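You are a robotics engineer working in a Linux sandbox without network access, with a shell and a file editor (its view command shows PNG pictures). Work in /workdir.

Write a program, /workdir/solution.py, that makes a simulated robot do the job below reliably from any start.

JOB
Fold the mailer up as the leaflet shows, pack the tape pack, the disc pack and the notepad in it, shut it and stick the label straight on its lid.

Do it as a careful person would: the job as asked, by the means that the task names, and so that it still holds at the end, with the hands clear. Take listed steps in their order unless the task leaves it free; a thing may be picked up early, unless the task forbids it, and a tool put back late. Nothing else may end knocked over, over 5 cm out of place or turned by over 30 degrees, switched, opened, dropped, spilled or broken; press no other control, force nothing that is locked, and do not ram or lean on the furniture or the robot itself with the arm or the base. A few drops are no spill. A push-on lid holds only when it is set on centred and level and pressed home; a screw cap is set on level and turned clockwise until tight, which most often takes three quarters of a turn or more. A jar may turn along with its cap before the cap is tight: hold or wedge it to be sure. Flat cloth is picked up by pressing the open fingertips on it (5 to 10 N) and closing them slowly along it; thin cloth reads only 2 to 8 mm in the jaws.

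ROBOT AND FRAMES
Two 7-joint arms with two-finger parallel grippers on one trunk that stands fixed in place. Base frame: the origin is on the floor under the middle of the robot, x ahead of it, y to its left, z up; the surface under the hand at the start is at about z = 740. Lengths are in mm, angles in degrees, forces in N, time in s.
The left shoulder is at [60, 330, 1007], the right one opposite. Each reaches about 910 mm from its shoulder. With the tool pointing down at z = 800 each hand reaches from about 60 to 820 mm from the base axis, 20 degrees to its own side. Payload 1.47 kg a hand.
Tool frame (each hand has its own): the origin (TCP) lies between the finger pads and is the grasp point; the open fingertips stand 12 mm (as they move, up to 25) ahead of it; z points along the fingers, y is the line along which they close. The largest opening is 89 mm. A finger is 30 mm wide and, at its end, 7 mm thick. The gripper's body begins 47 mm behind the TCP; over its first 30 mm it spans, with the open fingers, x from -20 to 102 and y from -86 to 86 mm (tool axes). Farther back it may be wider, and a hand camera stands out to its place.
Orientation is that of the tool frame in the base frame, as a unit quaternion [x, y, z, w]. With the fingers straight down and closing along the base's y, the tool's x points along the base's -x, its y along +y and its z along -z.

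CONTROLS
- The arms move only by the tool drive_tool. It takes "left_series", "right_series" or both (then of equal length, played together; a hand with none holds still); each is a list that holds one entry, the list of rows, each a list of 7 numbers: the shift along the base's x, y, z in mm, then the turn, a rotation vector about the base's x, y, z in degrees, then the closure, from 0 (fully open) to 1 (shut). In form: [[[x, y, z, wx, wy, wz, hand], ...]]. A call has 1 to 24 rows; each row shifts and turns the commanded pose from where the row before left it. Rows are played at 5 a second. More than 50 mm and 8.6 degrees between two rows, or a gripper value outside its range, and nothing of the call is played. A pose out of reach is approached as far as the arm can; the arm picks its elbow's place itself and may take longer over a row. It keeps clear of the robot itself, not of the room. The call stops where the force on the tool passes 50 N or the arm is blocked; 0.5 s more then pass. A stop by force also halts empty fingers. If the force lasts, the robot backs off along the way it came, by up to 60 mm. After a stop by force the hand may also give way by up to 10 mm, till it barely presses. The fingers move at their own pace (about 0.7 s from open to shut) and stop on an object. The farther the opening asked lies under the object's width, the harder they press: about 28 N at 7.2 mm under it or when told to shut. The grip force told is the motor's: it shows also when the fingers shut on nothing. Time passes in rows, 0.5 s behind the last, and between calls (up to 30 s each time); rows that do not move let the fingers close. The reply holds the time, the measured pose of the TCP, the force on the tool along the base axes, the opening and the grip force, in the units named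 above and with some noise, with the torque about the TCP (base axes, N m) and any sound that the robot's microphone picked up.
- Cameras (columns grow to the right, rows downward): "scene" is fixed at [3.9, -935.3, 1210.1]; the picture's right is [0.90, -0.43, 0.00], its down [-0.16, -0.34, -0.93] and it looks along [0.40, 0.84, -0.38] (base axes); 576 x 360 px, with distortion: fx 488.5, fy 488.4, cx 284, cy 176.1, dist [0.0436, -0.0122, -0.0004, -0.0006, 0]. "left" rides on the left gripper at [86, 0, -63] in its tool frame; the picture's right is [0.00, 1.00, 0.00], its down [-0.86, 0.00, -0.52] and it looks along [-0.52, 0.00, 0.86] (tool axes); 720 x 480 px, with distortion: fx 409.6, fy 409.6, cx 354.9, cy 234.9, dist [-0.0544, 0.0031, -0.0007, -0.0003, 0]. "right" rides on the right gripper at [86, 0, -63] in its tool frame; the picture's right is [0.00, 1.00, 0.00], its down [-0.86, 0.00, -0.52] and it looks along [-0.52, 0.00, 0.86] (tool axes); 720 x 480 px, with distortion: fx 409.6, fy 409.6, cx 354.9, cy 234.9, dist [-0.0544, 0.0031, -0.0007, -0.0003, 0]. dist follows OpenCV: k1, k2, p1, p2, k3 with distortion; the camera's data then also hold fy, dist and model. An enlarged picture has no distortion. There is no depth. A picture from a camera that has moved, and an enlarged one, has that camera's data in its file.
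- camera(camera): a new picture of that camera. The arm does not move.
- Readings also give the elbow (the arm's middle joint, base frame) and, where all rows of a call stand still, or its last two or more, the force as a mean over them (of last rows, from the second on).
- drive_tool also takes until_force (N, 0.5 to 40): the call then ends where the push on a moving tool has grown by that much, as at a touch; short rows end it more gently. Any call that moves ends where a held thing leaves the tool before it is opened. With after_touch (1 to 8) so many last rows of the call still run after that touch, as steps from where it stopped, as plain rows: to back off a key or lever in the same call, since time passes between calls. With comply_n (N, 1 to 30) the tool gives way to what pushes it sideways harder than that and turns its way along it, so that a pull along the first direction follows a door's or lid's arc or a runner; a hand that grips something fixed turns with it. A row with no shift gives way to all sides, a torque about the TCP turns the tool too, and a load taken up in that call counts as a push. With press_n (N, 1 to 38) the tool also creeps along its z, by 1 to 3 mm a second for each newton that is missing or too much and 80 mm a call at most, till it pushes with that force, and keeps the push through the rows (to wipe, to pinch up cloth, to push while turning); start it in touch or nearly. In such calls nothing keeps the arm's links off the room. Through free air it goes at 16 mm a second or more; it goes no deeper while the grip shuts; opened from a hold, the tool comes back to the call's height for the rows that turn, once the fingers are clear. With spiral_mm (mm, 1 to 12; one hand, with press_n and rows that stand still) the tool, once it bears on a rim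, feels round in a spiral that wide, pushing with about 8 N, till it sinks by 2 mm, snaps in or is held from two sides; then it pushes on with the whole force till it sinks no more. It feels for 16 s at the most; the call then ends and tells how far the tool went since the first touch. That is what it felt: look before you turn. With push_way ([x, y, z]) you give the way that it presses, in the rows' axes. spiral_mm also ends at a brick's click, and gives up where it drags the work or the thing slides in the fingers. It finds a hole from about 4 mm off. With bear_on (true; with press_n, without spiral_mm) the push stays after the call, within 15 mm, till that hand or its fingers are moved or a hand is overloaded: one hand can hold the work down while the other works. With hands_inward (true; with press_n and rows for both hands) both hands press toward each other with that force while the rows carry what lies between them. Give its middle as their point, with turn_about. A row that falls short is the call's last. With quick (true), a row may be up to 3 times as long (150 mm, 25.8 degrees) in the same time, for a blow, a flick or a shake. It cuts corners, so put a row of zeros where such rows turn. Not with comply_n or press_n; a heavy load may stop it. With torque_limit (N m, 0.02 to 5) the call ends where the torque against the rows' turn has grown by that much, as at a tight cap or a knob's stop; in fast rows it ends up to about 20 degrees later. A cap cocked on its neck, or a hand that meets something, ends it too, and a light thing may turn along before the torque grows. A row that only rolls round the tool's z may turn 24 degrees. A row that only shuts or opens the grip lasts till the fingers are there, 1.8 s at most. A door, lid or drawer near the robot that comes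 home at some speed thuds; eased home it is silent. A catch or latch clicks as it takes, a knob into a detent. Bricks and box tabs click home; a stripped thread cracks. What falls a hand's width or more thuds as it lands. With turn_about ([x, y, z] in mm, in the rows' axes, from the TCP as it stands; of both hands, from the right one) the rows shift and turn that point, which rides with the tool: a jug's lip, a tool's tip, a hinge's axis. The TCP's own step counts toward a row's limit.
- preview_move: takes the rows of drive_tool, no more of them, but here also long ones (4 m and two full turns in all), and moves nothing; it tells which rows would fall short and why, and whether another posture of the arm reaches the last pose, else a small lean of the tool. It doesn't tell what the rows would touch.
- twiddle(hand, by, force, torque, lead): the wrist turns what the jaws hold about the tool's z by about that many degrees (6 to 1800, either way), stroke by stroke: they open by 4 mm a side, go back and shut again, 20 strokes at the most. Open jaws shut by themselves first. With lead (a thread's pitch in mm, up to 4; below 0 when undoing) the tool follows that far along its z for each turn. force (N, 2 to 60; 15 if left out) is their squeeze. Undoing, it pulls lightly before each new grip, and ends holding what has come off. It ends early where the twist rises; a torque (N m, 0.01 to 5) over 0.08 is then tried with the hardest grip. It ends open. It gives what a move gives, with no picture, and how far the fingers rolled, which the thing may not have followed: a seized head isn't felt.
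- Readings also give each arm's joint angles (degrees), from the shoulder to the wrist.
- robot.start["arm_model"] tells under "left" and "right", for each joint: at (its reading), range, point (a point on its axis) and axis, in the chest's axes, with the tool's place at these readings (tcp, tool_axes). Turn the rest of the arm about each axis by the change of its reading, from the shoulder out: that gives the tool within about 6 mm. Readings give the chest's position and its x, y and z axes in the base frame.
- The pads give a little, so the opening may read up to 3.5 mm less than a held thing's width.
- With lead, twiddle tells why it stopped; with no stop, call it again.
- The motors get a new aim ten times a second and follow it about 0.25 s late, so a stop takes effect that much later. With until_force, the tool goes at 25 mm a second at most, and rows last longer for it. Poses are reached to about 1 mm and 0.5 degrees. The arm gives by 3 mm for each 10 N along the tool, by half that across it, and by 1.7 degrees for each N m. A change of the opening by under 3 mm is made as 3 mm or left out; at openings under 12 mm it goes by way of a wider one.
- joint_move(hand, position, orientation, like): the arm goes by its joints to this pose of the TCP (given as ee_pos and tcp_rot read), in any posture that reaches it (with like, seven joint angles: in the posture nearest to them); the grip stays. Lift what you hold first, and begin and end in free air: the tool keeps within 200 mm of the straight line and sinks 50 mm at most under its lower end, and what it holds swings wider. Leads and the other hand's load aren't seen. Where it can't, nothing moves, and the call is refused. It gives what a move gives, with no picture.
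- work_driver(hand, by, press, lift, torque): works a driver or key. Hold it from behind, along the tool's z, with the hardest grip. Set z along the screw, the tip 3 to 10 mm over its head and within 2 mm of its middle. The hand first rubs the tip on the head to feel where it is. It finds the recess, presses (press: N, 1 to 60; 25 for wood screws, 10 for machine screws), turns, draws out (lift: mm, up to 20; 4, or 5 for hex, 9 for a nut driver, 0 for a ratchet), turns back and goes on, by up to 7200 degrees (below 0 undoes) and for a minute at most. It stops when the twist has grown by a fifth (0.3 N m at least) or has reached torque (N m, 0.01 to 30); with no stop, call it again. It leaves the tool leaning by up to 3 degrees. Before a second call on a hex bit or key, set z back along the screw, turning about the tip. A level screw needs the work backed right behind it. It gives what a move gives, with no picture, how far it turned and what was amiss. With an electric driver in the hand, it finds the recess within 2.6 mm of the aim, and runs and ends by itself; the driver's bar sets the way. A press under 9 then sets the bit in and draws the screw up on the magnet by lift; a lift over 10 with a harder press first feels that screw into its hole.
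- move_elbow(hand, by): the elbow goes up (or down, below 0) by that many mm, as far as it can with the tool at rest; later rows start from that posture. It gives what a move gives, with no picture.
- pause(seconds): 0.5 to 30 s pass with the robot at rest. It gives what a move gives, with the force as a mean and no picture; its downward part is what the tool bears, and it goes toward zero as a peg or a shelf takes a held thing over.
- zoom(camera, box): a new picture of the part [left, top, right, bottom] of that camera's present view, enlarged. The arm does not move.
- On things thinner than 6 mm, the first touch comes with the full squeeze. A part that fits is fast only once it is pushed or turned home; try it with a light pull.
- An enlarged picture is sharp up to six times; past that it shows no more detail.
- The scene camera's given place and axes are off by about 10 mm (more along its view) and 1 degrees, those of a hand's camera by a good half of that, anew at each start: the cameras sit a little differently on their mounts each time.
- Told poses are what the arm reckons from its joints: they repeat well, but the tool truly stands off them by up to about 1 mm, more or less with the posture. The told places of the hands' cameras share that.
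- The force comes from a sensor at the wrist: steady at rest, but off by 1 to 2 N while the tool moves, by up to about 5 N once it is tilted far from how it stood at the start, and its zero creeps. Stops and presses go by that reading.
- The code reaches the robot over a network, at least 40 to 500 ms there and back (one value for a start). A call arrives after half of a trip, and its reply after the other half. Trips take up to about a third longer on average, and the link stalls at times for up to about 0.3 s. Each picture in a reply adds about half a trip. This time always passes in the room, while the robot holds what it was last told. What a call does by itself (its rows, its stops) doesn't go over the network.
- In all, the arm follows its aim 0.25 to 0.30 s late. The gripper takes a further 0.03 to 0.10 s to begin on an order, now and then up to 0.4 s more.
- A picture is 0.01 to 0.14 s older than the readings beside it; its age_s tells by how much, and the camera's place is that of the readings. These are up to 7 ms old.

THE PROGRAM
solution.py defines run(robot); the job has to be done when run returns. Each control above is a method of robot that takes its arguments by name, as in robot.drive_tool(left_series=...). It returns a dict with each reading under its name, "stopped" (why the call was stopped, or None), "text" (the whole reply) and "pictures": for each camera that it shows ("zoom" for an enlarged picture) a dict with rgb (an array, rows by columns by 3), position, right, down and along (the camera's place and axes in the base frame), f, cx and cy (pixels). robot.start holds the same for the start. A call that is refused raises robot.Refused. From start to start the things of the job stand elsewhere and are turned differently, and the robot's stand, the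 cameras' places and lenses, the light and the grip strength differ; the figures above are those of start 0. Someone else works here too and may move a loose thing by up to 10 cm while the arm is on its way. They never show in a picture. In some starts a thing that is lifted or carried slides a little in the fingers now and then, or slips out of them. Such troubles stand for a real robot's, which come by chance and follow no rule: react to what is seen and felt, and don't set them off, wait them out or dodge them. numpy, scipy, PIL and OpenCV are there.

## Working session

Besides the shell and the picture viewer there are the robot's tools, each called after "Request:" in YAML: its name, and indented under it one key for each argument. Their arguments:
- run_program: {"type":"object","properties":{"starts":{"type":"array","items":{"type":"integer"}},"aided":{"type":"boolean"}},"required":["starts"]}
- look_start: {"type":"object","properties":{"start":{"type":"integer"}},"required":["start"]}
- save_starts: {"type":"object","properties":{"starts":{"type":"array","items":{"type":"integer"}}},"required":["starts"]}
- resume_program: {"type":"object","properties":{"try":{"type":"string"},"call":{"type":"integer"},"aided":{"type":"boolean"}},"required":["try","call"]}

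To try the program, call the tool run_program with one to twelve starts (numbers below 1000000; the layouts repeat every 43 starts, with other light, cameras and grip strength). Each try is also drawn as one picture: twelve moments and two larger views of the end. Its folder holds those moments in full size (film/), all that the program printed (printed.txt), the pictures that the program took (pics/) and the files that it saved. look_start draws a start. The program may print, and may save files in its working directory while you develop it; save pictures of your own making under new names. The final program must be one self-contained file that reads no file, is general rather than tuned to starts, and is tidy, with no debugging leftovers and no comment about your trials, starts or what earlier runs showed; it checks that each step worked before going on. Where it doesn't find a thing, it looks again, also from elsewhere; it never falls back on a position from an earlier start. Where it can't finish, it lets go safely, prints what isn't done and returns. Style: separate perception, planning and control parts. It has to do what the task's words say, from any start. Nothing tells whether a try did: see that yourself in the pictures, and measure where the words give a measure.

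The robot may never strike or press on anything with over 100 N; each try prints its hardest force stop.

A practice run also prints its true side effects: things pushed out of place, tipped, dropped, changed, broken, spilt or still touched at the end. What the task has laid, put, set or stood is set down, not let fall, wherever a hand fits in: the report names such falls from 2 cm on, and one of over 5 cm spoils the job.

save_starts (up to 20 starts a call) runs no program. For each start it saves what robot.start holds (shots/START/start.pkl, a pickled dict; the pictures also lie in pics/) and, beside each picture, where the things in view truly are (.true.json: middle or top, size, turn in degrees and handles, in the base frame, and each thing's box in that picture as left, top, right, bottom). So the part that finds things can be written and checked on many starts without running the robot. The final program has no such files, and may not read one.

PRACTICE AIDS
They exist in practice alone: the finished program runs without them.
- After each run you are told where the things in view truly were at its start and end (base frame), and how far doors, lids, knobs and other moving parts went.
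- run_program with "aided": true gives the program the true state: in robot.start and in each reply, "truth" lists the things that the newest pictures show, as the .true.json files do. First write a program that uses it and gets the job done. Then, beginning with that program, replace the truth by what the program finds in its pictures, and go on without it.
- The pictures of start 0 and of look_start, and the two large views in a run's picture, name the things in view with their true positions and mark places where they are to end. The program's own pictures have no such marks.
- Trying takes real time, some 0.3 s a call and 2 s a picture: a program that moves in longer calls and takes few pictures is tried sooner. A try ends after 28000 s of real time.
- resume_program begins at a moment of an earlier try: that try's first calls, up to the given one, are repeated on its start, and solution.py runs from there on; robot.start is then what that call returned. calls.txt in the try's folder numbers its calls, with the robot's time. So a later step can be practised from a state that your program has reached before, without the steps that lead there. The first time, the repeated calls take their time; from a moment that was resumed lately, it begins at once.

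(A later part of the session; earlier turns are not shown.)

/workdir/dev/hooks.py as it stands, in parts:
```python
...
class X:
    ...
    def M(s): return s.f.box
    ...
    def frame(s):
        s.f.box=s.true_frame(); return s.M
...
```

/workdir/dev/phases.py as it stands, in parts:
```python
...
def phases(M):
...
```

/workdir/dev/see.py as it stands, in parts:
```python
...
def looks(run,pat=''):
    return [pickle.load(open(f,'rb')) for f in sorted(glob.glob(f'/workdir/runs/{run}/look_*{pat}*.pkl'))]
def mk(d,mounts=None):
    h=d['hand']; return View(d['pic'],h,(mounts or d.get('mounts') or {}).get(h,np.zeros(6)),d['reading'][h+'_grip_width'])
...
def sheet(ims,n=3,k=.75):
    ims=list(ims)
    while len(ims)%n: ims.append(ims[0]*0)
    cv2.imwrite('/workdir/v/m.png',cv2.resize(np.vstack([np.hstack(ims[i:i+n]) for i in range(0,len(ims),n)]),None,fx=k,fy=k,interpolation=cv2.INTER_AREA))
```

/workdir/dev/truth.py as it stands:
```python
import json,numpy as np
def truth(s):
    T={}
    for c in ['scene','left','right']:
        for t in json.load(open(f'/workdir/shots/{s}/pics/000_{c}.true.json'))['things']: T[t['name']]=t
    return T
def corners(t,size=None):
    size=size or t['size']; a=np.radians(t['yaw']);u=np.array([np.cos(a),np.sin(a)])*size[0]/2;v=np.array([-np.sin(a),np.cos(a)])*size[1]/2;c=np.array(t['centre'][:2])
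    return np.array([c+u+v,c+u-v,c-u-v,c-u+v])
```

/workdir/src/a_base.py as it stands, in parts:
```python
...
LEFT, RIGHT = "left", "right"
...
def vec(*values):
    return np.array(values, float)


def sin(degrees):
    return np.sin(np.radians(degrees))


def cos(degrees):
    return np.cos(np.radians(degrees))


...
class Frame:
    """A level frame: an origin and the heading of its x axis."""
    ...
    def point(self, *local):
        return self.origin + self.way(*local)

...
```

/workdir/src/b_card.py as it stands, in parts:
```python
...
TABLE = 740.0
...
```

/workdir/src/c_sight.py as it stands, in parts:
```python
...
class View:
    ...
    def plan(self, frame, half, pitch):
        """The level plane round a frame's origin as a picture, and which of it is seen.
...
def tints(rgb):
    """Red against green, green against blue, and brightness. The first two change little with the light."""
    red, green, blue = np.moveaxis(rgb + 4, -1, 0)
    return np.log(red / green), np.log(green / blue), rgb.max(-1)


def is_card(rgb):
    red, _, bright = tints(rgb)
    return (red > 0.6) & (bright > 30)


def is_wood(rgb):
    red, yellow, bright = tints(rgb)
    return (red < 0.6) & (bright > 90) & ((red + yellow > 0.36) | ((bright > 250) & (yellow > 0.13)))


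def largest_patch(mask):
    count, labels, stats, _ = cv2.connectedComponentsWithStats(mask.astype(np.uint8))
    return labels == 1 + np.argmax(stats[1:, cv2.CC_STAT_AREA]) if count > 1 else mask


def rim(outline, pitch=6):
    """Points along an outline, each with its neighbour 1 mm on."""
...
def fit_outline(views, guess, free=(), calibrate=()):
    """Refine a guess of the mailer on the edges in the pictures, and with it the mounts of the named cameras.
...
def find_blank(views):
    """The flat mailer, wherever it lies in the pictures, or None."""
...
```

```bash
cd /workdir
cat >> src/c_sight.py <<'E'


def taken_places(views, frame, half, pitch):
    """A plan of the table, true where the pictures show something other than its bare top or the mailer."""
    seen = bare = np.zeros((2 * half + 1,) * 2, bool)
    for view in views:
        rgb, shown = view.plan(frame, half, pitch)
        seen, bare = seen | shown, bare | (shown & (is_wood(rgb) | is_card(rgb)))
    closed = cv2.morphologyEx((seen & ~bare).astype(np.uint8), cv2.MORPH_CLOSE, np.ones((3, 3)))
    return cv2.morphologyEx(closed, cv2.MORPH_OPEN, np.ones((5, 5))) > 0
E
cat > src/c_tplan.py <<'E'


# ---------------------------------------------------------------- planning: where the mailer lies for each step

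# A station: the least, best and greatest x, y and heading at which both arms reach their work, and the zones
# (x from, to, y from, to in the mailer's frame) taken up by the card, by fingers at the table, and by a hand's body.
Station = namedtuple("Station", "x y heading card fingers body")
SPREAD_CARD = [(-80, 66, -258, 258)]
FLAT_CARD = SPREAD_CARD + [(66, 250, -158, 158), (250, 322, -88, 88)]
FOR_WALLS = Station((380, 430, 450), (-200, -100, -10), (-4, 0, 8), FLAT_CARD, [], [(-140, 0, -160, 160)])
FOR_RIGHT_EARS = Station((420, 450, 520), (-200, -70, 60), (-8, 0, 4), SPREAD_CARD, [],
                         [(-200, -100, -220, 0), (-100, 50, -280, 0), (50, 200, -296, 0)])
FOR_LEFT_SIDE = Station((420, 450, 510), (-220, -100, 40), (-8, 0, 4), SPREAD_CARD,
                        [(-50, 0, 0, 296), (-80, 150, 0, 205)], [(-110, 0, -160, 0)])
FOR_RIGHT_SIDE = Station((410, 450, 530), (-160, 0, 130), (-12, 0, 12), [(-80, 66, -258, 125)], [],
                         [(-100, 30, -420, 0)])
FOR_PACKING = Station((450, 470, 490), (-150, -70, -40), (0, 0, 0), [(-80, 66, -125, 125)], [(-60, 66, 0, 215)],
                      [(-200, 66, -225, 0)])


def zone_points(zones):
    return np.concatenate([rim([(x0, y0), (x1, y0), (x1, y1), (x0, y1)], 12)[:, 0] for x0, x1, y0, y1 in zones])


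class Site:
    """How far each place on the table is from anything that stands there, and from the tall label feeder."""

    FRAME, HALF, PITCH = Frame((500, 0, TABLE), 0), 170, 4
    MARGIN = 20

    def __init__(self, taken, label):
        feeder = np.zeros(taken.shape, np.uint8)
        corners = [label.point(x, y, 0) for x, y in ((-60, -46), (60, -46), (60, 95), (-60, 95))]
        cv2.fillConvexPoly(feeder, self.cells(np.array(corners)[:, :2]).astype(np.int32), 1)
        self.from_feeder, self.from_any = self.distances(feeder > 0), self.distances(taken | (feeder > 0))

    def cells(self, points):
        return np.clip(np.round((points - self.FRAME.origin[:2]) / self.PITCH).astype(int) + self.HALF, 0, 2 * self.HALF)

    def distances(self, taken):
        outside, inside = (cv2.distanceTransform(mask.astype(np.uint8), cv2.DIST_L2, 5) for mask in (~taken, taken))
        return (outside - inside) * self.PITCH

    def crowding(self, distances, zones, places):
        """For each place (x, y, heading), by how much the zones lack their margin there."""
        x, y = zone_points(zones).T
        along, across = cos(places[..., 2:]), sin(places[..., 2:])
        cells = self.cells(np.stack([x * along - y * across, x * across + y * along], -1) + places[..., None, :2])
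        return np.maximum(self.MARGIN - distances[cells[..., 1], cells[..., 0]].min(-1), 0)

    def place(self, station):
        """The mailer's frame for a station."""
        ranges = station.x, station.y, station.heading
        places = np.stack(np.meshgrid(*[np.arange(least, most + 1, step) for (least, _, most), step
                                        in zip(ranges, (10, 5, 4))]), -1).reshape(-1, 3)
        cost = (self.crowding(self.from_any, station.card + station.fingers, places) ** 2
                + self.crowding(self.from_feeder, station.body, places) ** 2
                + abs(places - [best for _, best, _ in ranges]) @ (0.3, 0.1, 3))
        x, y, heading = places[cost.argmin()]
        return Frame((x, y, TABLE), heading)

    def route(self, start, station):
        """Two frames that take the mailer to a station with its card clear of what stands around."""
        goal = self.place(station)
        first, last = (vec(*frame.origin[:2], frame.heading) for frame in (start, goal))
        detours = np.stack(np.meshgrid(*[np.arange(-80, 81, 20)] * 2, vec(-0.5, 0, 0.5) * (last - first)[2]), -1)
        detours = detours.reshape(-1, 3)
        middles = (first + last) / 2 + detours
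        parts = np.linspace(0, 1, 7)[1:, None, None]
        ways = np.concatenate([first + (middles - first) * parts, middles + (last - middles) * parts])
        cost = (self.crowding(self.from_any, station.card, ways) ** 2).mean(0) + abs(detours) @ (0.3, 0.3, 0.3)
        x, y, heading = middles[cost.argmin()]
        return Frame((x, y, TABLE), heading), goal
E
cat > dev/t2.py <<'E'
exec(open('/workdir/dev/see.py').read())
from truth import truth,corners
ST=dict(W=FOR_WALLS,Er=FOR_RIGHT_EARS,Sl=FOR_LEFT_SIDE,Sr=FOR_RIGHT_SIDE,P=FOR_PACKING)
def report(s,site,M):
    o=[]
    for n,st in ST.items():
        mid,g=site.route(M,st); p=vec(*g.origin[:2],g.heading)[None]
        a=vec(*M.origin[:2],M.heading); b=vec(*mid.origin[:2],mid.heading)
        w=np.array([a+(b-a)*t for t in np.linspace(0,1,8)]+[b+(p[0]-b)*t for t in np.linspace(0,1,8)])
        c=[20-site.crowding(site.from_any,st.card+st.fingers,p)[0],20-site.crowding(site.from_feeder,st.body,p)[0],20-site.crowding(site.from_any,st.card,w).max()]
        o.append('%s %d,%d,%d'%(n,*p[0])+(' (%d %d r%d)'%tuple(c) if min(c)<6 else '')); M=g
    return ' | '.join(o)
ims=[]
for s in (1,16,28):
    D=looks(f'051_start{s}'); T=D[-1]['T']
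    V=[mk(d) for d in D if d['tag'] in('survey','cal')]; b=find_blank(V[:2]); m,mounts=fit_outline(V,b,calibrate=(LEFT,RIGHT))
    V=[mk(d,mounts) for d in D if d['tag'] in('survey','cal')]
    tk=taken_places(V,Site.FRAME,Site.HALF,Site.PITCH); L=Frame(T['label']['centre'],T['label']['yaw']); site=Site(tk,L)
    print(s,report(s,site,m.frame)); im=V[0].plan(Site.FRAME,Site.HALF,Site.PITCH)[0][...,::-1].astype(np.uint8).copy(); im[site.from_any<0]=im[site.from_any<0]//2+np.uint8([120,0,0]); ims.append(im.transpose(1,0,2)[::-1,::-1])
sheet(ims,3,1.4)
for s in range(43):
    T=truth(s); L=Frame(T['label']['centre'],T['label']['yaw']); M=Frame((*T['mailer']['centre'][:2],740),T['mailer']['yaw']+90)
    B=T.get('goods board') or dict(centre=(M.origin[0]+40,M.origin[1]+365),yaw=-90,size=(160,300))
    tk=np.zeros((341,341),np.uint8); cv2.fillConvexPoly(tk,site.cells(corners(B)).astype(np.int32),1)
    r=report(s,Site(tk>0,L),M)
    if '(' in r: print(s,r)
E
python3 dev/t2.py
```

```text
1 W 430,-115,0 (20 20 r4) | Er 460,-105,0 | Sl 420,-130,4 | Sr 410,20,-4 | P 470,-70,0
16 W 450,-100,8 (20 20 r-11) | Er 520,-90,-8 | Sl 490,-135,0 | Sr 500,0,0 | P 490,-45,0
28 W 430,-60,0 (17 20 r-4) | Er 510,-60,0 | Sl 510,-95,4 | Sr 520,75,0 | P 470,-70,0
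1 W 380,-130,0 (20 20 r5) | Er 460,-120,0 (12 4 r12) | Sl 420,-120,4 | Sr 410,0,-12 | P 470,-85,0
2 W 450,-140,0 (8 20 r-17) | Er 520,-135,0 (4 8 r4) | Sl 510,-170,0 (-4 20 r-4) | Sr 510,-20,12 (19 20 r-4) | P 470,-110,0
16 W 450,-105,8 (16 17 r-8) | Er 520,-95,-8 (4 5 r4) | Sl 490,-140,0 (20 19 r4) | Sr 500,0,0 | P 490,-55,0
20 W 390,-120,0 (20 20 r-8) | Er 480,-105,0 (-4 4 r-4) | Sl 430,-135,4 (-4 20 r-4) | Sr 410,0,-12 (20 20 r-4) | P 470,-85,0
24 W 430,-80,0 (20 20 r-8) | Er 470,-65,0 | Sl 450,-95,0 | Sr 410,50,-12 | P 470,-70,0
28 W 450,-70,0 (16 20 r-4) | Er 520,-65,0 | Sl 510,-100,4 | Sr 520,25,8 | P 470,-70,0
35 W 450,-35,0 (16 20 r-8) | Er 520,-45,4 | Sl 510,-100,4 | Sr 520,0,4 | P 470,-40,0
36 W 380,-10,4 (5 20 r4) | Er 520,20,4 (11 17 r4) | Sl 500,-15,4 | Sr 430,110,-12 | P 470,-40,0 (20 5 r20)
37 W 440,-130,0 (19 20 r-12) | Er 520,-125,0 | Sl 500,-165,4 | Sr 510,0,4 | P 470,-85,0
39 W 450,-55,0 | Er 450,25,0 | Sl 450,-55,0 | Sr 500,0,0 | P 470,-40,0 (20 -4 r20)
40 W 380,-30,0 | Er 450,-20,4 (4 -12 r4) | Sl 420,-50,-8 (-5 20 r-5) | Sr 410,105,-8 (20 19 r-5) | P 470,-40,0
```

View /workdir/v/m.png

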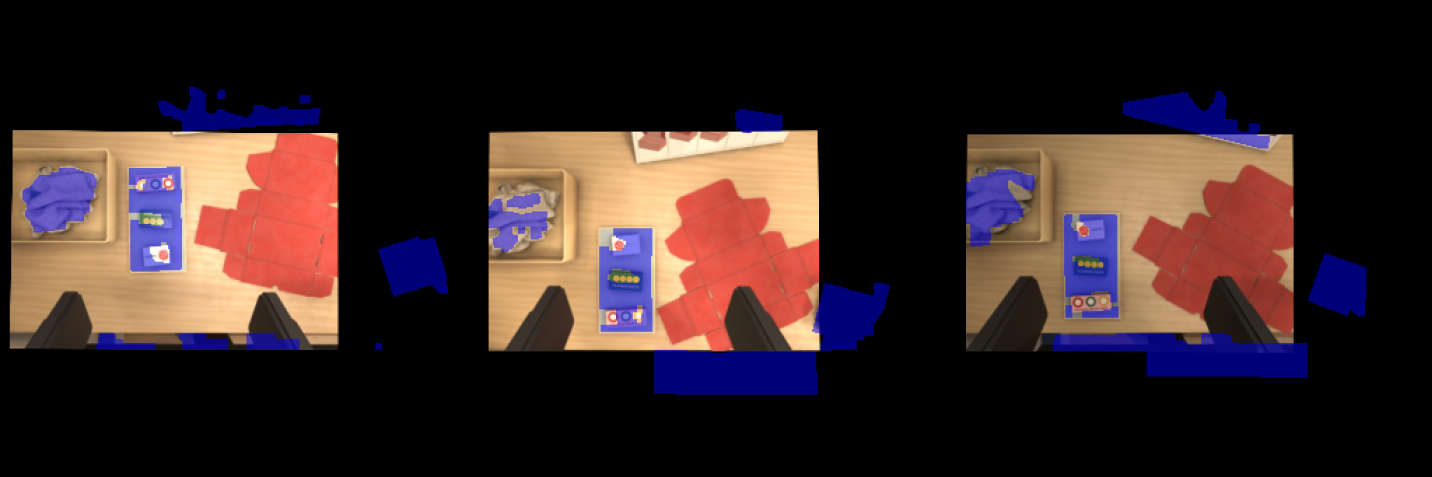

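```bash
cd /workdir && python3 - <<'E'
s=open('src/c_sight.py').read()
a=s.index('def is_wood'); b=s.index('def largest_patch')
s=s[:a]+'''def is_table(rgb):
    """Which pixels look like the wood that fills most of a picture."""
    red, yellow, bright = tints(rgb)
    wood = (red > 0.05) & (red < 0.4) & (yellow > 0.15) & (bright > 90)
    if not wood.any():
        return wood
    paler = np.where(bright > 250, 0.13, 0.08)
    return (red < 0.6) & (yellow > np.median(yellow[wood]) - paler) & (bright > 0.72 * np.median(bright[wood]))


'''+s[b:]
a=s.index('    seen = bare ='); b=s.index('    return cv2.morphologyEx(closed')
s=s[:a]+'''    seen = bare = 0
    for view in views:
        rgb, shown = view.plan(frame, half, pitch)
        seen, bare = seen + shown, bare + (shown & (is_table(rgb) | is_card(rgb)))
    closed = cv2.morphologyEx((bare < 0.35 * seen).astype(np.uint8), cv2.MORPH_CLOSE, np.ones((3, 3)))
'''+s[b:]
open('src/c_sight.py','w').write(s)
E
sed -i '/^for s in range(43)/,$d' dev/t2.py; python3 dev/t2.py
```

```text
1 W 430,-120,0 (20 20 r-8) | Er 460,-105,0 | Sl 420,-135,4 | Sr 410,10,-8 | P 470,-75,0
16 W 430,-95,8 (-4 20 r-16) | Er 520,-95,-8 (8 5 r-4) | Sl 490,-135,0 | Sr 500,0,0 | P 490,-50,0
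28 W 420,-60,-4 (16 20 r-16) | Er 520,-65,0 | Sl 510,-95,4 | Sr 520,25,8 | P 470,-70,0
```

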